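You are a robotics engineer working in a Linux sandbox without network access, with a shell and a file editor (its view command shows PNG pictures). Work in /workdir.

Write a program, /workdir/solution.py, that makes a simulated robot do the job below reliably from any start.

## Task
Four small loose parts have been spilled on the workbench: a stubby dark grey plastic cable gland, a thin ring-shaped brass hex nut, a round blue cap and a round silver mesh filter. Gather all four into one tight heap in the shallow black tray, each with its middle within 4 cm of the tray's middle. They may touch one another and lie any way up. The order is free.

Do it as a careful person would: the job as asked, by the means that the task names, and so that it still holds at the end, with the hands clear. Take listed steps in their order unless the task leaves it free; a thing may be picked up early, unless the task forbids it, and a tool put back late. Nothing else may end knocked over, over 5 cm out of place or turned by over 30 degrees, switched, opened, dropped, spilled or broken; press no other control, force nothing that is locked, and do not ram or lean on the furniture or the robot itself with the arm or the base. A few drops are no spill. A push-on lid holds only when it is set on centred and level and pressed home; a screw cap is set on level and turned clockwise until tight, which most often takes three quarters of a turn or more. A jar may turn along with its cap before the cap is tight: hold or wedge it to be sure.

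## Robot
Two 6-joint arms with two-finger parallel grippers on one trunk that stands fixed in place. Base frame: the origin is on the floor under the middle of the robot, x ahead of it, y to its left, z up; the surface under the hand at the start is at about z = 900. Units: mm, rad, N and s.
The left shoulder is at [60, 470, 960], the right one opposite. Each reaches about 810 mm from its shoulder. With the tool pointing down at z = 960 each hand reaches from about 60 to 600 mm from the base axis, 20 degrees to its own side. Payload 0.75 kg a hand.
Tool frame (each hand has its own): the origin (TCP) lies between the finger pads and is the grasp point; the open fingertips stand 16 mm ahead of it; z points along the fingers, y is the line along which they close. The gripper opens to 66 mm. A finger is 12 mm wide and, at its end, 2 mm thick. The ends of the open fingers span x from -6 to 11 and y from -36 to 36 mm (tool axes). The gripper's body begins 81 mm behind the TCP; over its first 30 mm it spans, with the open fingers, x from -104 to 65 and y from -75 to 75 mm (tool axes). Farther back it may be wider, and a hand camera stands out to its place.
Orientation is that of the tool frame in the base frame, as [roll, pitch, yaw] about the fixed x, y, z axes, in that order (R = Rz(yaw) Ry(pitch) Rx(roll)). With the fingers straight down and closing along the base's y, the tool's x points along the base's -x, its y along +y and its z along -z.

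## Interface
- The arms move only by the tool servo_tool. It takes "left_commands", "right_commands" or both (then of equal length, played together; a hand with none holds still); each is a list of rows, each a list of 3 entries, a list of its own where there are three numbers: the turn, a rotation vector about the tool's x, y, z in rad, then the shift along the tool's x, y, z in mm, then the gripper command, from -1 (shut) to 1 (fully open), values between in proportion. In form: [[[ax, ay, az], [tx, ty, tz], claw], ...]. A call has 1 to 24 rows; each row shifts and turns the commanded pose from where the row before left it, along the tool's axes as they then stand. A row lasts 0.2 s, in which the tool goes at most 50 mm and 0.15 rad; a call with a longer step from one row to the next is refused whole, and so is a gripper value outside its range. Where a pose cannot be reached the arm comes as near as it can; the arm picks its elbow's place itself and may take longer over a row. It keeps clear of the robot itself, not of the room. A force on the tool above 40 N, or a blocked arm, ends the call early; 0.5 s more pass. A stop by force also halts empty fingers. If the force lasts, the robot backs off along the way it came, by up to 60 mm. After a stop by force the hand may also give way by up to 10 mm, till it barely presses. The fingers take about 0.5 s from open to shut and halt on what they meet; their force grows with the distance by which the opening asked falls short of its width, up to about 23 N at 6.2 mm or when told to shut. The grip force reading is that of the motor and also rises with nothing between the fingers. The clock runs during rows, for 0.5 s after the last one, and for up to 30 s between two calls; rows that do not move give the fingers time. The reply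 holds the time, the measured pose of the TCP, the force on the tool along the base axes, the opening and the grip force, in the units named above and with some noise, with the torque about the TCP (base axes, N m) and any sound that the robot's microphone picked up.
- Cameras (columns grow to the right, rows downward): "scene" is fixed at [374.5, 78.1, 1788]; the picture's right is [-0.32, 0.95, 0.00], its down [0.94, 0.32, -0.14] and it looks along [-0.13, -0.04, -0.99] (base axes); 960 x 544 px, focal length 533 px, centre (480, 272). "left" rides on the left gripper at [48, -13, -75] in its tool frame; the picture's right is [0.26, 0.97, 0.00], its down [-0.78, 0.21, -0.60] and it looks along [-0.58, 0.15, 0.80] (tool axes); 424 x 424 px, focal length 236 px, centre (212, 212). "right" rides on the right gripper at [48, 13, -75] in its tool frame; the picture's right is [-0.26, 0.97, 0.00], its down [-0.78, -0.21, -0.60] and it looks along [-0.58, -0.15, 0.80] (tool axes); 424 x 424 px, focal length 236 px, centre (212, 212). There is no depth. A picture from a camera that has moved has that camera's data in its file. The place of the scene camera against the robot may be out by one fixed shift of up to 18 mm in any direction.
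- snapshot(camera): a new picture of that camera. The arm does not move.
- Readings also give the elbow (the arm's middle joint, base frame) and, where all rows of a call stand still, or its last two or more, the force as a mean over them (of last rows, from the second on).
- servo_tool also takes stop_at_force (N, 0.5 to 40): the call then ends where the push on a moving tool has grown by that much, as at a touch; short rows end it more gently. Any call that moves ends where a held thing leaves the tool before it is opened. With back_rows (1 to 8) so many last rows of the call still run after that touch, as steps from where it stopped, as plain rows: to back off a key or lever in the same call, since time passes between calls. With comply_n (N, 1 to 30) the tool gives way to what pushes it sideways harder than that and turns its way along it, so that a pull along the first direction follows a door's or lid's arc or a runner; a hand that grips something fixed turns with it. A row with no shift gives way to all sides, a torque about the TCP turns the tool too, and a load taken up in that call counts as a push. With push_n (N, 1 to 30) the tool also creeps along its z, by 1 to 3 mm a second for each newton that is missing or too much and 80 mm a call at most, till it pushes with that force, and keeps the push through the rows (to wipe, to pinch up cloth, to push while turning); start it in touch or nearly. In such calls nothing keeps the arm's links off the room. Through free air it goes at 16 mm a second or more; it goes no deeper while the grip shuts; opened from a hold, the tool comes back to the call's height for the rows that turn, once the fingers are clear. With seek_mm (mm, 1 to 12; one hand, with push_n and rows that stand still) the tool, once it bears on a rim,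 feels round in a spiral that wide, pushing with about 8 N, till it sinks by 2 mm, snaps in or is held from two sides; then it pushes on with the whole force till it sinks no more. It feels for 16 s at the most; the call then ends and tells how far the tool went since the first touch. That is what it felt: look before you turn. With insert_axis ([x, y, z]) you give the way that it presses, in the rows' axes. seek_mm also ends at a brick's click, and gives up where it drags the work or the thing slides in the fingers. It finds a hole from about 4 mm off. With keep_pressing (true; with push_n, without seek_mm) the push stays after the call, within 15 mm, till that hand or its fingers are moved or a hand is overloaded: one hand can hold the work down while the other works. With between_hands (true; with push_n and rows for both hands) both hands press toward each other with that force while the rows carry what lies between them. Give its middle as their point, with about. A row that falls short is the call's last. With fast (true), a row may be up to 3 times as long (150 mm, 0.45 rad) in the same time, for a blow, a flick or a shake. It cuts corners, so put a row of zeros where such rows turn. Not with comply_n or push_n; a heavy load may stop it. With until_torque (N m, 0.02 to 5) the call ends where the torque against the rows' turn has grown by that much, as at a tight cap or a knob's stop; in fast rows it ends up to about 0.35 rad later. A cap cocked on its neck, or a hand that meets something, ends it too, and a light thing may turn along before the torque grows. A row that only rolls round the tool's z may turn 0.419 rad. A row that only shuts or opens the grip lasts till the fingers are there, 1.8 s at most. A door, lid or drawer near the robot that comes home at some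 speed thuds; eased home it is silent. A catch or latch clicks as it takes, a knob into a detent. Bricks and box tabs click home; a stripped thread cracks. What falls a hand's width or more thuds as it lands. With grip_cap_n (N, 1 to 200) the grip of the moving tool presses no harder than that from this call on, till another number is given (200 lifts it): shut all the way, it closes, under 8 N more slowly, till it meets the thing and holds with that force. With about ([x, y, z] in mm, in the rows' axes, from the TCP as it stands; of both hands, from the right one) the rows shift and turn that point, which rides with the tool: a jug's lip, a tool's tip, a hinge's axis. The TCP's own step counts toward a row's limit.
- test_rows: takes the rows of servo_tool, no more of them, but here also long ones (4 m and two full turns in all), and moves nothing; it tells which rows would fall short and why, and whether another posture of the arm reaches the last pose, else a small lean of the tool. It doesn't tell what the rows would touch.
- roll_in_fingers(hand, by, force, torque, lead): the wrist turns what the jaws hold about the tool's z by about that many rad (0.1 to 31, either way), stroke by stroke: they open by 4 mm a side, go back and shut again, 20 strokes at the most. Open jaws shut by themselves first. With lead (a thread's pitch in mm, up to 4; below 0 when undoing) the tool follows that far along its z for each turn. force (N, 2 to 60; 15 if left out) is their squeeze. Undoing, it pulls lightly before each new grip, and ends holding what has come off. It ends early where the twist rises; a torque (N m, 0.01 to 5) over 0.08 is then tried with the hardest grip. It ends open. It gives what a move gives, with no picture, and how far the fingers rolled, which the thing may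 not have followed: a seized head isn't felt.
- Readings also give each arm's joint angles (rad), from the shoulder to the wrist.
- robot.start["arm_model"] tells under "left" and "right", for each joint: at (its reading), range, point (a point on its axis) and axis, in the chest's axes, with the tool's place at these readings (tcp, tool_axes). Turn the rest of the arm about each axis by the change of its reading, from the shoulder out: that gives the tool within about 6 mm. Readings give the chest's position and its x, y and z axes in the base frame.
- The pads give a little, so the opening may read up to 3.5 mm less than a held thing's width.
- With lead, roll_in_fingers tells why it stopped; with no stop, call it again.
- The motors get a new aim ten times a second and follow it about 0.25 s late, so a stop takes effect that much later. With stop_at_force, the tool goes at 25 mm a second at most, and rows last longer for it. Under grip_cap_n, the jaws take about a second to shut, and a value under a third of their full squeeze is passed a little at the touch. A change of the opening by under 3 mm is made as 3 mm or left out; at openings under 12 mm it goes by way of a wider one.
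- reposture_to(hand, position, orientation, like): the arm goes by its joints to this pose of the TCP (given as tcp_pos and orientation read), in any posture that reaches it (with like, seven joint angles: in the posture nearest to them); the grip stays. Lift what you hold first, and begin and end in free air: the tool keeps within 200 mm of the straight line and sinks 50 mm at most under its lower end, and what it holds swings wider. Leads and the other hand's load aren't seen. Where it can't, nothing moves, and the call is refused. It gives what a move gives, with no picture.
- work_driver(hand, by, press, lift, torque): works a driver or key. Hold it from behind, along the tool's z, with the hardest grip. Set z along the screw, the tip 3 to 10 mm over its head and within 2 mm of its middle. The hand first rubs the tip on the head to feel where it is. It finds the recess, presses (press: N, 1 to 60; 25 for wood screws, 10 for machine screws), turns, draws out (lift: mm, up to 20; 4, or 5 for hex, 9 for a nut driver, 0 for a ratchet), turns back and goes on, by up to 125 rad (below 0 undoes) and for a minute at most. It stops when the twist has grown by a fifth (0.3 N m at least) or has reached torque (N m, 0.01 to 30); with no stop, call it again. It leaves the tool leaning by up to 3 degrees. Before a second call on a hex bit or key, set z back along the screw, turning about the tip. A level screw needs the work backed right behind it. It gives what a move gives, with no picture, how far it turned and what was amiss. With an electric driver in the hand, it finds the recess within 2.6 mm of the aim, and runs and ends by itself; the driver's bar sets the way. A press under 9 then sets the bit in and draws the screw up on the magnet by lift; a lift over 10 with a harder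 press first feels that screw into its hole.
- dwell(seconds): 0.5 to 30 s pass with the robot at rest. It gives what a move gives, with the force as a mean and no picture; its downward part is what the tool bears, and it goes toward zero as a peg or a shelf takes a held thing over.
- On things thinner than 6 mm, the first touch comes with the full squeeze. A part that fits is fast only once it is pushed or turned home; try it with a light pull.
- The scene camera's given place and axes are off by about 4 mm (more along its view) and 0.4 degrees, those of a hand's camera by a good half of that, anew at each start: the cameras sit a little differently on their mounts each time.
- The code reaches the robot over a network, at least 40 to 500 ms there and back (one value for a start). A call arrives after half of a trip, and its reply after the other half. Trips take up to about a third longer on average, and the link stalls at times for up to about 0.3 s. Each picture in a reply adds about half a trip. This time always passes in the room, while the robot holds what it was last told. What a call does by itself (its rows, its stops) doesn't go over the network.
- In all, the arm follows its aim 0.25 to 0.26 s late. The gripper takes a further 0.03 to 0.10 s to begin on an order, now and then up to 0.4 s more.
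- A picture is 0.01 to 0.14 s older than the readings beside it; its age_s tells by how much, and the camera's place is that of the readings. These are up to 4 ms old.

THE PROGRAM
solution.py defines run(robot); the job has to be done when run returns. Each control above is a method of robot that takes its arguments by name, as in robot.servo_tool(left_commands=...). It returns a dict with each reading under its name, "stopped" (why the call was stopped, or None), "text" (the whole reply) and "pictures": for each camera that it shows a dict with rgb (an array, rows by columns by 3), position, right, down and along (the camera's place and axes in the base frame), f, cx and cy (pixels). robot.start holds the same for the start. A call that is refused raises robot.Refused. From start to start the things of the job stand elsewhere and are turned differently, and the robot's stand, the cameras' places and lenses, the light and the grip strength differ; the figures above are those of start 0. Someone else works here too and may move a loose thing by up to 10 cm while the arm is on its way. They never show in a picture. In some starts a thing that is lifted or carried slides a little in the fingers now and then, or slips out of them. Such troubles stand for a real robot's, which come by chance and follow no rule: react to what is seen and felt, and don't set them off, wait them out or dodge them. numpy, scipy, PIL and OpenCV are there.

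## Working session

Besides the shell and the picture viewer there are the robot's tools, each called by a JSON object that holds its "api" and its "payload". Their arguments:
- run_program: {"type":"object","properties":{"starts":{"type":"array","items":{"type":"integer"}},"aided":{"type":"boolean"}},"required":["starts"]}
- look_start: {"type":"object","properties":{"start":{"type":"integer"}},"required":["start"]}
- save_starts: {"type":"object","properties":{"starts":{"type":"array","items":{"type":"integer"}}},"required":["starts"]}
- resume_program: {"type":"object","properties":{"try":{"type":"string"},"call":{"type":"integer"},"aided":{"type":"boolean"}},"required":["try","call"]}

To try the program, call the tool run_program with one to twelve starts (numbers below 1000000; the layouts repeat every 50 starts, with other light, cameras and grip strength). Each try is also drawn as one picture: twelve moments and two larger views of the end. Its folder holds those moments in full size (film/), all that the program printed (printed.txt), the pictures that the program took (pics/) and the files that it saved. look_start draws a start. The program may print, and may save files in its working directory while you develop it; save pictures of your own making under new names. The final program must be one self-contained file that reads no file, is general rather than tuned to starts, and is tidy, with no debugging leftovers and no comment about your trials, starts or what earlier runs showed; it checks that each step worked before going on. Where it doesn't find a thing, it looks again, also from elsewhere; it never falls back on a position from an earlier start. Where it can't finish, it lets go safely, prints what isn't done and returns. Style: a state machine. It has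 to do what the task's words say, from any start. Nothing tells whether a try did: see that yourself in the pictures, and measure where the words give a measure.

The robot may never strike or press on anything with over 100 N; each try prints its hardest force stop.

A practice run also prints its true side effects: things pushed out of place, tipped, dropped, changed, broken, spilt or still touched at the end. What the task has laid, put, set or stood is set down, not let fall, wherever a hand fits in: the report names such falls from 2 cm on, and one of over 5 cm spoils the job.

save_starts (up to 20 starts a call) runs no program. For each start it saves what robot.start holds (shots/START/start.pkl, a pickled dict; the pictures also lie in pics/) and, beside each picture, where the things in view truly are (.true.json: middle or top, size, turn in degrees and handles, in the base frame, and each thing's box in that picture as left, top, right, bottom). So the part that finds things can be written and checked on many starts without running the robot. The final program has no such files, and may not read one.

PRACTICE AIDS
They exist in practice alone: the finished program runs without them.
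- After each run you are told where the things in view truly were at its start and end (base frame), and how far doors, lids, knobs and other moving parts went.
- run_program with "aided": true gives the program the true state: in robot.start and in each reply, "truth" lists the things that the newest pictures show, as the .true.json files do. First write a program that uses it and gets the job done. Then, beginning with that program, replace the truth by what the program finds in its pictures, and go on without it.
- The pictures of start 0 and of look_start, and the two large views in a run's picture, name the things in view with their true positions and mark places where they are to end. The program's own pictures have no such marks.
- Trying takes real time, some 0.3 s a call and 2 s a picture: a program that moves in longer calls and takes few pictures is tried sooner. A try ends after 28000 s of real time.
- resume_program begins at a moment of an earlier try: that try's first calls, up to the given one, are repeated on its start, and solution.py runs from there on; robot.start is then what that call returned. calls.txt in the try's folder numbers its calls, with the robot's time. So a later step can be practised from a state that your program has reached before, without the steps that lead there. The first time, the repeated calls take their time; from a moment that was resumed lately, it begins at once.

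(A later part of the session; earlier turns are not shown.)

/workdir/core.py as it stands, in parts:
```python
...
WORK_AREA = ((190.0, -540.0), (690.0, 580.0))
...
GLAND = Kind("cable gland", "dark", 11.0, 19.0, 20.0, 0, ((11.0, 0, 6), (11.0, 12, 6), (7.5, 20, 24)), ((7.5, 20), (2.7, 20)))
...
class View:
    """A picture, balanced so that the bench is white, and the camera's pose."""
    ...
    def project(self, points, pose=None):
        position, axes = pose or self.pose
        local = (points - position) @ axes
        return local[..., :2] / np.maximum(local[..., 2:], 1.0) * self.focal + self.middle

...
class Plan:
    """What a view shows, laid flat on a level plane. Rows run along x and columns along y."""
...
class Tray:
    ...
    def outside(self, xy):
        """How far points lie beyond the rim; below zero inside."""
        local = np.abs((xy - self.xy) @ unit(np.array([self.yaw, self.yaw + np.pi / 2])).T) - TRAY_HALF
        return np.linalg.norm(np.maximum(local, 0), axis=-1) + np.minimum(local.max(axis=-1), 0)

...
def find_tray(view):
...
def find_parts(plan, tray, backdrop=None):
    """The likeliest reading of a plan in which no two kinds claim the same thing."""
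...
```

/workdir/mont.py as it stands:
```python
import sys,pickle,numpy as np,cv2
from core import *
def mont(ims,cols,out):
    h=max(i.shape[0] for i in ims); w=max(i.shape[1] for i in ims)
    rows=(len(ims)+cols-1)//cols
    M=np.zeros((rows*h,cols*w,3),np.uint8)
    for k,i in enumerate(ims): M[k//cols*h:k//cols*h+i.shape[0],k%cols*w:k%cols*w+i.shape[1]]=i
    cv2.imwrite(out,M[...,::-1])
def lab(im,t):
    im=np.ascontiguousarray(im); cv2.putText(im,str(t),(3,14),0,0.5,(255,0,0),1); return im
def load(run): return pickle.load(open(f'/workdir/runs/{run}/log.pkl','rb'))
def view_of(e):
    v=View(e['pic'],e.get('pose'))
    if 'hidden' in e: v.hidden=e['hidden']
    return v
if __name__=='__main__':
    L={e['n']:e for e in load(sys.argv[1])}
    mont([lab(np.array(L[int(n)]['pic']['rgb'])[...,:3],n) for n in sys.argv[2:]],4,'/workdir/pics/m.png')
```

View /workdir/pics/m.png

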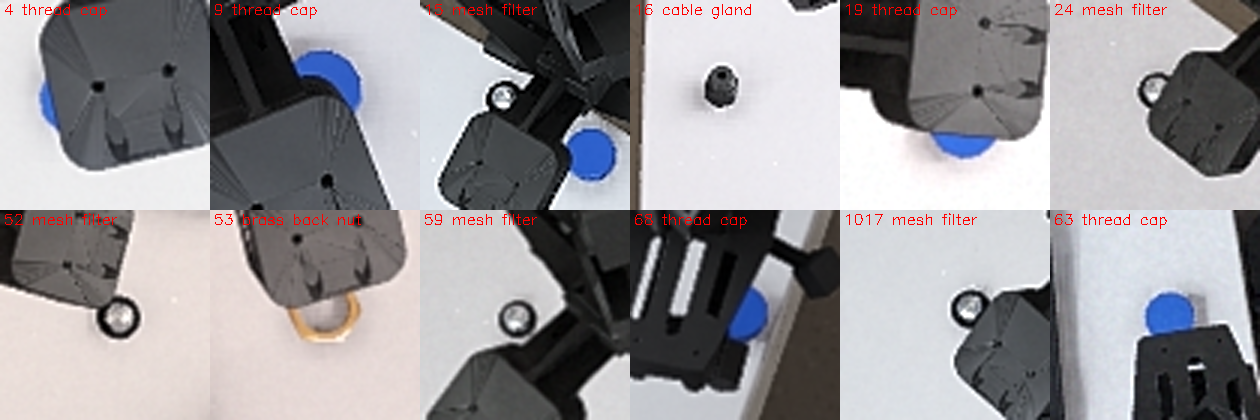

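```bash
cd /workdir && python3 - <<'E'
from mont import *
s=pickle.load(open('shots/16/start.pkl','rb')); v=View(s['pictures']['scene']); tr=find_tray(v); P=find_parts(Plan(v,*WORK_AREA,1.0),tr)
print(P[GLAND].xy,tr.outside(P[GLAND].xy)); c=np.int32(v.project(np.r_[P[GLAND].xy,905]))
rgb=np.array(s['pictures']['scene']['rgb'])[...,:3]; im=np.ascontiguousarray(cv2.resize(rgb[c[1]-70:c[1]+70,c[0]-70:c[0]+70],(280,280))); cv2.circle(im,(140,140),14,(255,0,0),1); mont([im],1,'pics/m.png')
E
sed -n '/^class Job/,$p' core.py; awk 'length>120{print FILENAME": "FNR": "length}' core.py
```

```text
[405.21635796  28.11191698] -40.14104941703309
class Job:
    """The state machine. Each state is a method that returns the next one, or None at the end.

    survey -> choose -> (calibrate) -> approach -> straddle -> grasp -> carry -> set_down -> survey
    choose -> search, when a part is not seen;  choose -> finish;  any trouble -> recover -> survey
    """

    def __init__(self, robot):
        self.robot = robot
        self.arms = [Arm(robot, "right"), Arm(robot, "left")]
        self.tray = self.tray_home = self.room = None
        self.parts, self.backdrop = {}, None
        self.tries = dict.fromkeys(KINDS, 0)
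        self.failures = dict.fromkeys(product(KINDS, self.arms), 0)
        self.searches = self.troubles = 0
        self.arm = self.part = self.hand = self.goal = self.nudged = None
        self.felt = 0.0     # how much higher than expected the hand met the surface

    def run(self):
        state = self.survey
        while state:
            try:
                state = state()
            except (Trouble, self.robot.Refused) as trouble:
                print("Trouble:", trouble)
                self.troubles += 1
                state = self.recover

    # ---- states

    def survey(self):
        """With the hands out of the way, see where everything is."""
        self.part = None
        for arm in self.arms:
            arm.park()
        for _ in range(2):
            view = View(self.robot.snapshot(camera="scene")["pictures"]["scene"])
            tray = find_tray(view)
            if tray:
                break
        self.tray = tray or spot_tray(view) or self.tray
        if self.tray is None:
            return self.search if self.searches < MAX_SEARCHES else self.finish
        if self.tray_home is None:
            self.tray_home = self.tray.xy
        plan = Plan(view, *WORK_AREA, 1.0)
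        self.parts = find_parts(plan, self.tray, self.backdrop)
        if self.backdrop is None and sum(part.doubt < 3 for part in self.parts.values()) == len(KINDS):
            self.backdrop = backdrop_of(plan, self.tray, self.parts)
        self.room = Room(plan, self.tray, self.parts)
        return self.choose

    def choose(self):
        """Take the next part, the arm for it and the place where it goes."""
        waiting = [part for kind, part in self.parts.items()
                   if not self.gathered(kind) and self.tries[kind] < MAX_TRIES]
        if not waiting:
            return self.search if len(self.parts) < len(KINDS) and self.searches < MAX_SEARCHES else self.finish
        part = self.part = min(waiting, key=lambda p: (self.tries[p.kind] // 2, KINDS.index(p.kind)))
        self.tries[part.kind] += 1
        slot = self.slot(part.kind)
        able = [arm for arm in self.arms if arm.lean_needed(part.xy) <= MAX_LEAN]
        if not able:
            self.tries[part.kind] = MAX_TRIES
            return self.choose
        self.arm = min(able, key=lambda arm: 2.5 * arm.lean_needed(part.xy) + arm.lean_needed(slot)
                       + (arm.lean_needed(slot) > MAX_PLACING_LEAN) + 0.8 * self.failures[part.kind, arm])
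        self.goal = self.relay_place() if self.arm.lean_needed(slot) > MAX_PLACING_LEAN else self.heap_place(slot)
        return self.approach if self.arm.calibrated else self.calibrate

    def calibrate(self):
        self.arm.calibrate(self.tray)
        return self.approach

    def approach(self):
        """Hover over the part, look, and choose between gripping it and first making room round it."""
        arm, spotted, kind = self.arm, self.part, self.part.kind
        hand = self.best_grip(spotted.xy, None)
        arm.opening, self.felt = FULL_OPENING, 0.0
        arm.travel(hand.tcp(spotted.xy, spotted.z) - 75 * hand.tool[:, 2], hand.tool)
        self.sight(18)
        self.hand = self.best_grip(spotted.xy, self.part.corner if kind.hexagonal else None)
        tight = min(self.hand.gap, self.room.to_rim(spotted.xy, spotted.xy) - kind.width / 2) < 5
        cramped = self.hand.gap < 0 or (tight and self.has_failed(kind))
        steady = np.linalg.norm(self.tray.xy - self.tray_home) < 20
        return self.nudge if cramped and steady and self.nudged is not kind else self.straddle

    def nudge(self):
        """Draw a cramped part into the open with the tips of the shut fingers, set on it or in its hollow."""
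        arm, kind, spotted = self.arm, self.part.kind, self.parts[self.part.kind]
        self.nudged, xy = kind, (spotted.xy + self.part.xy) / 2
        ways = unit(np.arange(24) * np.pi / 12)
        way = ways[np.argmax(sum(self.room.at(spotted.xy + ways * share * NUDGE, kind, spotted.xy)
                                 for share in (0.5, 1.0)))]
        hand = Hand(hand_axes(arm.heading_to(xy), max(arm.lean_needed(xy), arm.lean_needed(xy + way * NUDGE))), 0.0)
        arm.opening = 0.0
        tcp = hand.tcp(xy, spotted.z)
        arm.move((tcp + UP * 55, hand.tool))
        arm.settle(tcp + UP * 30, hand.tool, step=8.0)
        height = arm.touch_down(tcp + UP * 16, hand.tool, enough=-13.0) + 16
        height = height - 3 if height > 6 else max(height, 0.0) + 1.5
        arm.move((tcp + np.r_[way * NUDGE, height], hand.tool), step=5.0)
        return self.survey

    def straddle(self):
        """Feel for the surface with a finger on each side of the part, and see that it lies between them."""
        arm, hand, self.nudged = self.arm, self.hand, None
        arm.opening = hand.opening
        arm.move((hand.tcp(self.part.xy, self.part.z + 30) - 25 * hand.tool[:, 2], hand.tool))
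        arm.settle(hand.tcp(self.part.xy, self.part.z + 30), hand.tool)
        self.sight(7)
        for _ in range(3):
            tcp = hand.tcp(self.part.xy, self.part.z)
            if np.linalg.norm((arm.pose()[0] - tcp)[:2]) > 2.5:
                arm.settle(tcp + UP * 30, hand.tool, step=8.0)
            arm.settle(tcp + UP * 10, hand.tool, step=8.0, tolerance=2.0)
            self.felt = arm.touch_down(tcp, hand.tool)
            if self.felt > 8:
                if self.has_failed(self.part.kind):
                    return self.grasp
                raise Trouble(f"a finger stands on something beside the {self.part.kind.name}")
            self.sight(9)
            at, tool = arm.pose()
            miss = np.r_[self.part.xy - (at + tool @ GRIP_POINT)[:2], 0.0] @ tool
            if abs(miss[0]) < 2.5 and abs(miss[1]) < 5:
                return self.grasp
            arm.rise(self.part.z + 30)
        raise Trouble(f"the jaws do not get round the {self.part.kind.name}")

    def grasp(self):
        self.arm.set_grip(0.0, grip_cap_n=GRIP_FORCE)
        self.check_hold()
        self.arm.rise(self.part.z + self.felt + CARRY_HEIGHT)
        self.check_hold()
        return self.carry

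    def carry(self):
        place, hand = self.goal
        hand.opening = self.arm.width
        self.arm.settle(hand.tcp(place[:2], BENCH_Z + self.felt + CARRY_HEIGHT), hand.tool, step=20.0)
        self.check_hold()
        return self.set_down

    def set_down(self):
        arm, (place, hand) = self.arm, self.goal
        tcp = hand.tcp(place[:2], place[2] + self.felt)
        arm.settle(tcp + UP * 12, hand.tool, step=8.0, tolerance=2.0)
        arm.touch_down(tcp, hand.tool, enough=1.0)
        arm.set_grip(arm.width + RELEASE_MARGIN)
        return self.survey

    def search(self):
        """Look with the hand cameras for what the scene camera does not show."""
        self.searches += 1
        for arm in self.arms:
            if self.tray and not arm.calibrated:
                arm.calibrate(self.tray)
            places = [np.array([420.0, y * -arm.mirror]) for y in (60, 220, 380)]
            for xy in ([self.tray.xy] if self.tray else []) + places:
                for viewpoint in islice(arm.viewpoints(xy), 2):
                    arm.travel(*viewpoint)
                    view = arm.look()
                    if self.tray is None:
                        self.tray = spot_tray(view)
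                        if self.tray:
                            return self.survey
                        continue
                    seen = find_parts(Plan(view, xy - 170, xy + 170, 1.0), self.tray)
                    new = {kind: part for kind, part in seen.items() if kind not in self.parts and part.doubt < 3
                           and all(np.linalg.norm(part.xy - old.xy) > 10 for old in self.parts.values())}
                    if new:
                        self.parts.update(new)
                        arm.park()
                        return self.choose
            arm.park()
        return self.survey

    def recover(self):
        """Let go safely, trust the arm's calibration no more, and start again from a fresh look."""
        if self.part:
            self.failures[self.part.kind, self.arm] += 1
        for arm in self.arms:
            if arm.opening == 0:
                with suppress(Trouble, self.robot.Refused):
                    if arm.width > 8:
                        tcp, tool = arm.pose()
                        arm.touch_down(tcp - UP * (arm.tip_z() - BENCH_Z), tool)
                with suppress(Trouble, self.robot.Refused):
                    arm.set_grip(arm.width + RELEASE_MARGIN)
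            elif arm is self.arm:
                arm.calibrated = False
        return self.survey if self.troubles < MAX_TROUBLES else self.finish

    def finish(self):
        for arm in self.arms:
            with suppress(Trouble, self.robot.Refused):
                arm.park()
        left_over = [kind.name for kind in KINDS if not self.gathered(kind)]
        print("Not in the heap: " + ", ".join(left_over) if left_over else "All four parts are in the heap.")

    # ---- checks

    def gathered(self, kind):
        return kind in self.parts and np.linalg.norm(self.parts[kind].xy - self.tray.xy) <= HEAP_RADIUS

    def has_failed(self, kind):
        return any(self.failures[kind, arm] for arm in self.arms)

    def sight(self, reach):
        """Find the part again with the hand camera, within reach of where it was last seen."""
        part = self.part
        seen, clarity = match_edges(self.arm.look(), replace(part, z=part.z + self.felt), reach)
        if clarity < 0.13 or np.abs(seen.xy - part.xy).max() > reach:
            raise Trouble(f"the {part.kind.name} is not where it was seen")
        self.part = replace(seen, z=part.z)

    def check_hold(self):
        if not 8 < self.arm.width < 2 * self.part.kind.radius + 5:
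            raise Trouble(f"the {self.part.kind.name} is not in the jaws")

    # ---- plans

    def best_grip(self, xy, corner):
        """How to go round the part: with the jaws well open, unless that leaves the fingers no room."""
        kind = self.part.kind
        return min((self.arm.best_hand(xy, kind.width + margin, self.room, kind, corner) for margin in GRIP_MARGINS),
                   key=lambda hand: hand.cost - 0.4 * hand.opening)

    def slot(self, kind):
        """The kind's own place in the heap, turned so that its arm can fill it with the jaws closing radially."""
        right, left = (arm.heading_to(self.tray.xy) for arm in self.arms)
        return self.tray.xy + SLOT_RADIUS * unit((right + left + np.pi / 2) / 2 + kind.quarter * np.pi / 2)

    def heap_place(self, slot):
        """The slot, or the best place in the heap that the other parts leave free; and the hand for it."""
        kind, options = self.part.kind, []
        ring = self.tray.xy + SLOT_RADIUS * unit(bearing(slot - self.tray.xy) + np.arange(24) * np.pi / 12)
        for xy in [*ring, self.tray.xy]:
            hand = self.arm.best_hand(xy, kind.width + RELEASE_MARGIN, self.room, kind)
            overlap = max(0.0, kind.radius + 2 - self.room.at(xy[None], kind, xy)[0])
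            hand.cost += 3 * overlap + 0.4 * np.linalg.norm(xy - slot)
            options.append((np.r_[xy, BENCH_Z + TRAY_FLOOR], hand))
        return min(options, key=lambda option: option[1].cost)

    def relay_place(self):
        """A free place on the bench that both arms reach; and the hand for it."""
        kind, plan = self.part.kind, self.room.plan
        places = plan.xy[::8, ::8][plan.mask["white"][::8, ::8]]
        far = np.max([np.linalg.norm(places - arm.shoulder[:2], axis=1) for arm in self.arms], axis=0)
        xy = places[np.argmin(far + 4 * np.maximum(0, 60 - self.room.at(places, kind, plan.low)))]
        if any(arm.lean_needed(xy) > MAX_PLACING_LEAN for arm in self.arms):
            raise Trouble("there is no free place that both arms reach")
        return np.r_[xy, BENCH_Z], self.arm.best_hand(xy, kind.width + RELEASE_MARGIN, self.room, kind)


def run(robot):
    Job(robot).run()
core.py: 49: 126
```

View /workdir/pics/m.png

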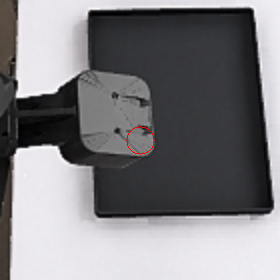

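```bash
cd /workdir && wc -l core.py && sed -n 1,420p core.py
```

```text
1101 core.py
"""Gather four loose parts into one heap in the middle of the black tray.

The scene camera finds the tray and the parts. Each arm measures its own pose error against the
tray's outline, homes in on a part with its hand camera, feels for the bench, grips, carries the
part low and sets it down by touch. Every placing is checked with the scene camera.
Lengths are in mm and angles in rad, in the base frame unless a name says otherwise.
"""
from contextlib import suppress
from dataclasses import dataclass, replace
from itertools import combinations, islice, product

import cv2
import numpy as np
from scipy import ndimage
from scipy.optimize import least_squares
from scipy.spatial.transform import Rotation

# ---------------------------------------------------------------- the things

BENCH_Z = 900.0
WORK_AREA = ((190.0, -540.0), (690.0, 580.0))
TRAY_HALF = np.array([88.0, 70.0])
TRAY_RIM = 12.0
TRAY_WALL = 3.0
TRAY_FLOOR = 2.0
SLOT_RADIUS = 26.0      # the parts are set on a circle this wide round the tray's middle
HEAP_RADIUS = 35.0      # a part seen within this counts as gathered


@dataclass(frozen=True)
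class Kind:
    name: str
    colour: str
    radius: float
    width: float        # between the jaws
    height: float
    quarter: int        # its side of the heap
    rings: tuple        # outline, as (radius, height, corners)
    circles: tuple      # further edges that show from above, as (radius, height)

    @property
    def hexagonal(self):
        return self.rings[0][2] == 6


NUT = Kind("brass nut", "brass", 18.0, 31.0, 6.0, 2, ((17.7, 0, 6), (17.7, 6, 6)), ((12.5, 6),))
CAP = Kind("blue cap", "blue", 15.5, 30.5, 11.0, 1, ((15.2, 0, 24), (15.2, 11, 24)), ())
FILTER = Kind("mesh filter", "dark", 12.0, 24.0, 11.0, 3, ((12.0, 0, 24), (12.0, 3, 24)), ((7.5, 3),))
GLAND = Kind("cable gland", "dark", 11.0, 19.0, 20.0, 0, ((11.0, 0, 6), (11.0, 12, 6), (7.5, 20, 24)), ((7.5, 20), (2.7, 20)))
KINDS = (CAP, FILTER, NUT, GLAND)      # in the order in which they are gathered, the tallest last

# ---------------------------------------------------------------- the robot

JOINTS = [0, 1, 3, 4, 5, 6]
FULL_OPENING = 66.0
WRIST_TO_TCP = 200.0
MAX_STRETCH = 575.0     # shoulder to wrist, with the elbow still well bent
MAX_LEAN = np.radians(48)
MAX_PLACING_LEAN = np.radians(40)
FINGERTIP = 18.0        # tool z at which the fingers meet a surface
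GRIP_POINT = np.array([4.0, 0.0, 13.0])     # tool frame; goes on the part's axis
GRIP_FORCE = 14.0
GRIP_MARGINS = (16.0, 9.0)      # by how much the jaws open wider than a part; less where there is no room
RELEASE_MARGIN = 9.0
CARRY_HEIGHT = 36.0
NUDGE = 25.0
TRAVEL_Z = 1090.0
VIEWPOINTS = ((18, 290, 12), (-12, 290, 22), (3, 330, 16), (-24, 270, 12))      # swing, distance, least lean
MAX_TRIES = 10          # for each part
MAX_TROUBLES = 24
MAX_SEARCHES = 3
UP = np.array([0.0, 0.0, 1.0])


def turn(vector):
    return Rotation.from_rotvec(vector).as_matrix()


def turn_of(matrix):
    return Rotation.from_matrix(matrix).as_rotvec()


def unit(angle):
    return np.stack([np.cos(angle), np.sin(angle)], axis=-1)


def bearing(vector):
    return np.arctan2(vector[1], vector[0])


def hand_axes(heading, lean):
    """Fingers down, leant towards the heading, and closing level and square to it."""
    return turn(UP * heading) @ turn([0.0, -lean, 0.0]) @ np.diag([-1.0, 1.0, -1.0])


def fingertips(opening):
    return np.array([[x, side * opening / 2, FINGERTIP] for x in (-1.0, 9.0) for side in (-1, 1)])


def finger_ends(opening):
    """Tool-frame points round the last 20 mm of both fingers."""
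    return np.array([[x, side * (opening / 2 + out), z]
                     for z, xs, thick in ((16, (-1, 4, 9), 2.5), (6, (-5, 3, 11), 5.5), (-4, (-8, 3, 13), 8.5))
                     for x in xs for out in (0.0, thick) for side in (-1, 1)], float)


@dataclass
class Hand:
    """A way to hold the hand at a part."""
    tool: np.ndarray
    opening: float
    gap: float = np.inf     # between the fingers and the nearest other thing
    cost: float = 0.0

    def tcp(self, xy, z):
        """The TCP that puts the grip point over xy and the lowest fingertip at height z."""
        return np.r_[xy - (self.tool @ GRIP_POINT)[:2], z - (fingertips(self.opening) @ self.tool[2]).min()]


# ---------------------------------------------------------------- pictures

def camera_pose(picture):
    axes = np.array([picture["right"], picture["down"], picture["along"]], float).T
    return np.array(picture["position"], float), Rotation.from_matrix(axes).as_matrix()


def disc(radius):
    size = 2 * int(round(radius)) + 1
    return cv2.getStructuringElement(cv2.MORPH_ELLIPSE, (size, size))


def grown(mask, radius):
    return cv2.dilate(mask.astype(np.uint8), disc(radius)) > 0


def colour_masks(colour, seen):
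    red, green, blue = np.moveaxis(colour, 2, 0)
    grey, spread = colour.mean(axis=2), np.ptp(colour, axis=2)
    masks = {
        "white": (grey > 0.6) & (spread < 0.14),
        "dark": (grey < 0.5) & (spread < 0.11),
        "blue": (blue - red > 0.25) & (blue - green > 0.17),
        "brass": (red - blue > 0.17) & (green - blue > 0.06) & (red > green),
        "mat": (green - red > 0.08) & (abs(blue - green) < 0.1),
    }
    return {name: mask & seen for name, mask in masks.items()}


class View:
    """A picture, balanced so that the bench is white, and the camera's pose."""

    def __init__(self, picture, pose=None):
        rgb = np.asarray(picture["rgb"], np.float32)[..., :3]
        soft = cv2.blur(rgb, (5, 5))
        low = soft.min(axis=2)
        white = np.median(soft[low >= 0.8 * np.percentile(low, 98)], axis=0)
        self.colour = rgb / np.maximum(white, 1.0)
        self.light = self.colour[..., 1]
        self.hidden = np.zeros(low.shape, bool)
        self.focal = float(picture["f"])
        self.middle = np.array([picture["cx"], picture["cy"]], float) - 0.5
        self.pose = pose or camera_pose(picture)

    def project(self, points, pose=None):
        position, axes = pose or self.pose
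        local = (points - position) @ axes
        return local[..., :2] / np.maximum(local[..., 2:], 1.0) * self.focal + self.middle

    def find_edges(self, points, tangents, inside, pose, reach):
        """Near each point of a dark thing's outline, find the true step from dark to light.

        Returns a function of the camera's pose that gives the misses in pixels, and which points count.
        """
        at = self.project(points, pose)
        along = self.project(points + tangents, pose) - at
        normal = along[:, ::-1] * [1, -1] / (np.linalg.norm(along, axis=1, keepdims=True) + 1e-9)
        normal *= np.sign(((at - self.project(points + inside, pose)) * normal).sum(axis=1, keepdims=True))
        steps = np.arange(-reach - 4, reach + 4.1, 0.5)
        path = at[:, None] + normal[:, None] * steps[None, :, None]
        profile = ndimage.map_coordinates(np.where(self.hidden, np.nan, self.light),
                                          [path[..., 1], path[..., 0]], order=1, cval=np.nan)
        windows = np.lib.stride_tricks.sliding_window_view(profile, 13, axis=1)
        dark, light = windows[..., :3].mean(axis=2), windows[..., -3:].mean(axis=2)
        rise = np.nan_to_num((windows[..., 9] - windows[..., 3]) * (dark < 0.42) + 0 * windows.sum(axis=2))
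        best = np.argmax(rise / np.nan_to_num(dark + 0.05, nan=1) * np.exp(-0.2 * (steps[6:-6] / reach) ** 2), axis=1)
        row = np.arange(len(points))
        dark, light, window = dark[row, best], light[row, best], windows[row, best]
        found = (rise[row, best] > 0.08) & (light - dark > 0.16)
        share = (light[found, None] - window[found]) / (light - dark)[found, None]
        offset = steps[best[found]] - 0.25 + 0.5 * np.clip(share, 0, 1).sum(axis=1)
        edge = at[found] + normal[found] * offset[:, None]
        return lambda p, pts=points: ((self.project(pts[found], p) - edge) * normal[found]).sum(axis=1), found


class Plan:
    """What a view shows, laid flat on a level plane. Rows run along x and columns along y."""

    def __init__(self, view, low, high, step, z=BENCH_Z):
        self.view, self.low, self.step, self.z = view, np.array(low, float), step, z
        self.xy = np.stack(np.meshgrid(*[np.arange(a, b, step) for a, b in zip(low, high)], indexing="ij"), -1)
        pixels = view.project(np.dstack([self.xy, np.full(self.xy.shape[:2], z)])).astype(np.float32)
        self.colour = cv2.remap(view.colour, pixels, None, cv2.INTER_LINEAR)
        self.seen = cv2.remap((~view.hidden).astype(np.float32), pixels, None, cv2.INTER_LINEAR) > 0.99
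        self.grey = self.colour.mean(axis=2)
        self.mask = colour_masks(self.colour, self.seen)

    def sample(self, image, xy):
        index = np.moveaxis((xy - self.low) / self.step, -1, 0)
        return ndimage.map_coordinates(image, index, order=1, mode="nearest")

    def polygon(self, points):
        """The mask that a convex body with these corners covers from the camera."""
        flat = (on_plane(points, self.view.pose[0], self.z) - self.low) / self.step
        mask = np.zeros(self.seen.shape, np.uint8)
        cv2.fillConvexPoly(mask, cv2.convexHull(np.round(flat[:, ::-1]).astype(np.int32)), 1)
        return mask > 0


def on_plane(points, eye, z):
    return eye[:2] + (points[..., :2] - eye[:2]) * (eye[2] - z) / (eye[2] - points[..., 2:])


# ---------------------------------------------------------------- the tray

@dataclass
class Tray:
    xy: np.ndarray
    yaw: float

    def outside(self, xy):
        """How far points lie beyond the rim; below zero inside."""
        local = np.abs((xy - self.xy) @ unit(np.array([self.yaw, self.yaw + np.pi / 2])).T) - TRAY_HALF
        return np.linalg.norm(np.maximum(local, 0), axis=-1) + np.minimum(local.max(axis=-1), 0)

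    def corners(self, margin=0.0):
        axes = unit(np.array([self.yaw, self.yaw + np.pi / 2]))
        return np.array([np.r_[self.xy + ((TRAY_HALF + margin) * [a, b]) @ axes, BENCH_Z + z]
                         for a in (-1, 1) for b in (-1, 1) for z in (0, TRAY_RIM)])

    def outline(self, eye):
        """Points, tangents and inward directions of the four edges that bound it as seen from eye."""
        points, tangents, inward = [], [], []
        for side in range(4):
            out = np.r_[unit(self.yaw + side * np.pi / 2), 0.0]
            along = np.cross(UP, out)
            middle = np.r_[self.xy, BENCH_Z] + out * TRAY_HALF[side % 2]
            if (eye - middle) @ out < 0:
                middle[2] += TRAY_RIM
            for t in np.linspace(-1, 1, 20) * (TRAY_HALF[1 - side % 2] - 10):
                points.append(middle + t * along)
                tangents.append(along)
                inward.append(-out)
        return np.array(points), np.array(tangents), np.array(inward)


def tray_likeness(masks, seen, inner, band):
    """For each place, how dark it is inside a shape and how light in a band round it, from 0 to 1."""
    def share(mask, window):
        return cv2.filter2D(np.float32(mask), -1, window / window.sum(), borderType=cv2.BORDER_CONSTANT)
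    dark = masks["dark"] & ~masks["mat"]
    return (share(dark, inner) / np.maximum(share(seen, inner), 0.85)
            * (share(seen & ~dark, band) / np.maximum(share(seen, band), 0.6)) ** 2)


def spot_tray(view):
    """Roughly where a dark rectangle of the tray's size lies on a lighter ground, or None."""
    plan = Plan(view, np.array(WORK_AREA[0]) - 60, np.array(WORK_AREA[1]) + 60, 4.0, BENCH_Z + TRAY_RIM / 2)
    grid = np.stack(np.mgrid[-36:37, -36:37], -1) * plan.step
    best, best_score = None, 0.55
    for yaw in np.radians(np.arange(0, 180, 4)):
        beyond = Tray(np.zeros(2), yaw).outside(grid)
        score = tray_likeness(plan.mask, plan.seen, beyond < -3, (beyond > 3) & (beyond < 22))
        peak = np.unravel_index(score.argmax(), score.shape)
        if score[peak] > best_score:
            best, best_score = Tray(plan.xy[peak].copy(), yaw), score[peak]
    return best


def tray_pixel(view, tray):
    """Where the middle of a known tray shows in a view whose pose is some degrees off, or None."""
    expected = view.project(np.r_[tray.xy, BENCH_Z])
    shape = np.zeros((401, 401), np.uint8)
    cv2.fillConvexPoly(shape, cv2.convexHull(np.int32(view.project(tray.corners()) - expected + 200.5)), 1)
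    score = tray_likeness(colour_masks(cv2.blur(view.colour, (3, 3)), ~view.hidden), ~view.hidden,
                          ~grown(shape == 0, 4), grown(shape, 18) & ~grown(shape, 4))
    pixels = np.moveaxis(np.indices(score.shape)[::-1], 0, -1)
    near = np.linalg.norm(pixels - expected, axis=-1) < 55
    return pixels[near][score[near].argmax()] if near.any() and score[near].max() > 0.4 else None


def outline_holds(misses, found, tolerance):
    """Whether at least three of the tray's edges were found where the fit puts them."""
    good = found.copy()
    good[found] = np.abs(misses) < tolerance
    return np.sort(good.reshape(4, -1).sum(axis=1))[1] >= 8 and good.mean() > 0.5


def find_tray(view):
    tray = spot_tray(view)
    if tray is None:
        return None
    for reach in (7, 4, 2):
        points, tangents, inward = tray.outline(view.pose[0])
        misses, found = view.find_edges(points, tangents, inward, view.pose, reach)
        middle = np.r_[tray.xy, BENCH_Z]

        def cost(v):
            moved = (points - middle) @ turn(UP * v[2] / 100).T - inward * v[3] + middle + np.r_[v[:2], 0]
            return np.r_[misses(view.pose, moved), v * 0.05]
        fit = least_squares(cost, np.zeros(4), loss="cauchy", f_scale=reach / 4)
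        tray = Tray(tray.xy + fit.x[:2], tray.yaw + fit.x[2] / 100)
    return tray if outline_holds(fit.fun[:-4], found, 1.5) else None


# ---------------------------------------------------------------- the parts

@dataclass
class Part:
    kind: Kind
    xy: np.ndarray
    z: float            # of what it lies on
    corner: float       # bearing of a corner, if it has six
    doubt: float        # about 1 for a clear sighting


def body_points(kind, corner):
    return np.vstack([np.c_[radius * unit(corner + np.arange(n) * 2 * np.pi / n), np.full(n, z)]
                      for radius, z, n in kind.rings])


def fit_outline(kind, blob, eye, z):
    """Place the kind's body so that its outline matches the blob's: xy, corner bearing and misfit."""
    directions = unit(np.arange(36) * np.pi / 18)
    extent = (blob @ directions.T).max(axis=0)
    design = np.c_[directions, np.ones(36)]
    best = None
    for corner in np.radians(np.arange(0, 60, 4) if kind.hexagonal else [0]):
        body, xy, weight = body_points(kind, corner), blob.mean(axis=0), np.ones(36)
        for _ in range(4):
            gap = extent - (on_plane(body + np.r_[xy, z], eye, z) @ directions.T).max(axis=0)
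            step = np.linalg.lstsq(design * weight[:, None], gap * weight, rcond=None)[0]
            rest = gap - design @ step
            xy, weight = xy + step[:2], 1 / np.sqrt(1 + (rest / 1.5) ** 2)
        shape = np.sqrt(np.mean(rest ** 2))
        if best is None or shape < best[0]:
            best = shape, xy, corner, step[2]
    shape, xy, corner, swell = best
    return xy, corner, shape + 0.7 * abs(swell)


def blobs(plan, mask, core):
    """Part-sized solid patches of a mask, split where they meet at a neck narrower than twice core."""
    solid = cv2.morphologyEx(mask.astype(np.uint8), cv2.MORPH_CLOSE, disc(1.5 / plan.step))
    for contour in cv2.findContours(solid, cv2.RETR_LIST, cv2.CHAIN_APPROX_SIMPLE)[0]:
        if cv2.minEnclosingCircle(contour)[1] * plan.step < 26:
            cv2.fillConvexPoly(solid, cv2.convexHull(contour), 1)
    labels, _ = ndimage.label(cv2.erode(solid, disc(core / plan.step)))
    pad = int((core + 14) / plan.step)
    for index, box in enumerate(ndimage.find_objects(labels), 1):
        if max(s.stop - s.start for s in box) * plan.step < 60:
            box = tuple(slice(max(s.start - pad, 0), s.stop + pad) for s in box)
            yield box, grown(labels[box] == index, (core + 3) / plan.step) & (solid[box] > 0)


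def edge_points(kind, corner, place, eye, z):
    """Where the edges of a part standing at place show on the plane z, and their normals."""
    hull = cv2.convexHull(np.float32(on_plane(body_points(kind, corner) + place, eye, z)))[:, 0]
    loops = [hull] + [on_plane(np.c_[radius * unit(np.arange(24) * np.pi / 12), np.full(24, height)] + place, eye, z)
                      for radius, height in kind.circles]
    points, normals = [], []
    for loop in loops:
        sides = np.roll(loop, -1, axis=0) - loop
        ends = np.cumsum(np.linalg.norm(sides, axis=1))
        along = np.arange(0.5, ends[-1], 1.5)
        side = np.searchsorted(ends, along)
        tangent = sides[side] / np.linalg.norm(sides[side], axis=1, keepdims=True)
        points.append(loop[side] + sides[side] - tangent * (ends[side] - along)[:, None])
        normals.append(tangent[:, ::-1] * [1, -1])
    return np.vstack(points), np.vstack(normals)


def match_edges(view, part, reach):
    """The place within reach of the part's where its edges best meet those of a close view, and how clear they are."""
    plan = Plan(view, part.xy - 70, part.xy + 70, 0.5, part.z)
    soft = cv2.GaussianBlur(np.sqrt(plan.colour), (0, 0), 0.6 / plan.step)
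    slopes = np.stack(np.gradient(soft, plan.step, axis=(0, 1)), -1) * ~grown(~plan.seen, 4)[..., None, None]
    xy, corner, corners = part.xy, 0.0, np.radians(np.arange(0, 60, 6) if part.kind.hexagonal else [0])
    for span, stride in ((reach, 1.0), (2.0, 0.5)):
        shifts = np.stack(np.mgrid[-span:span + 0.1:stride, -span:span + 0.1:stride], -1).reshape(-1, 2)
        scores = []
        for corner in corners:
            points, normals = edge_points(part.kind, corner, np.r_[xy, part.z], view.pose[0], part.z)
            index = np.clip(np.round((points + shifts[:, None] - plan.low) / plan.step).astype(int), 0, len(soft) - 1)
            slope = slopes[index[..., 0], index[..., 1]]
            across = np.linalg.norm((slope * normals[:, None]).sum(axis=-1), axis=-1)
            astray = np.linalg.norm((slope * (normals[:, ::-1] * [1, -1])[:, None]).sum(axis=-1), axis=-1)
            scores.append(np.sqrt(np.maximum(across - astray, 0)).mean(axis=1))
        best = np.unravel_index(np.argmax(scores), np.shape(scores))
        xy, corner = xy + shifts[best[1]], corners[best[0]]
    return Part(part.kind, xy, part.z, corner, part.doubt), np.max(scores)


def shine_doubt(kind, grey):
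    """The filter's cone gleams; the gland, dark like the filter's washer, does not."""
    shine = np.percentile(grey, 90)
    return 12 * max(0.0, 0.75 - shine if kind is FILTER else shine - 0.6)


def find_by_outline(plan, kind, tray, scenery):
    """Patches of the kind's colour and shape. Where the scenery is known, what remains is judged more mildly."""
    mask, off_tray = plan.mask[kind.colour] & ~scenery, ~plan.polygon(tray.corners(2.5))
    if kind.colour == "dark":
        mask &= off_tray
    for box, blob in blobs(plan, mask, 0.5 * kind.radius):
        around = grown(blob, 9 / plan.step) & ~grown(blob, 3 / plan.step) & plan.seen[box]
        inner = ~grown(~blob, 3 / plan.step)
        if not around.any() or not inner.any():
            continue
        plain, mat = ((ground[box][around]).mean() for ground in (plan.mask["white"] | ~off_tray, plan.mask["mat"]))
        xy, corner, doubt = fit_outline(kind, plan.xy[box][blob], plan.view.pose[0], plan.z)
```

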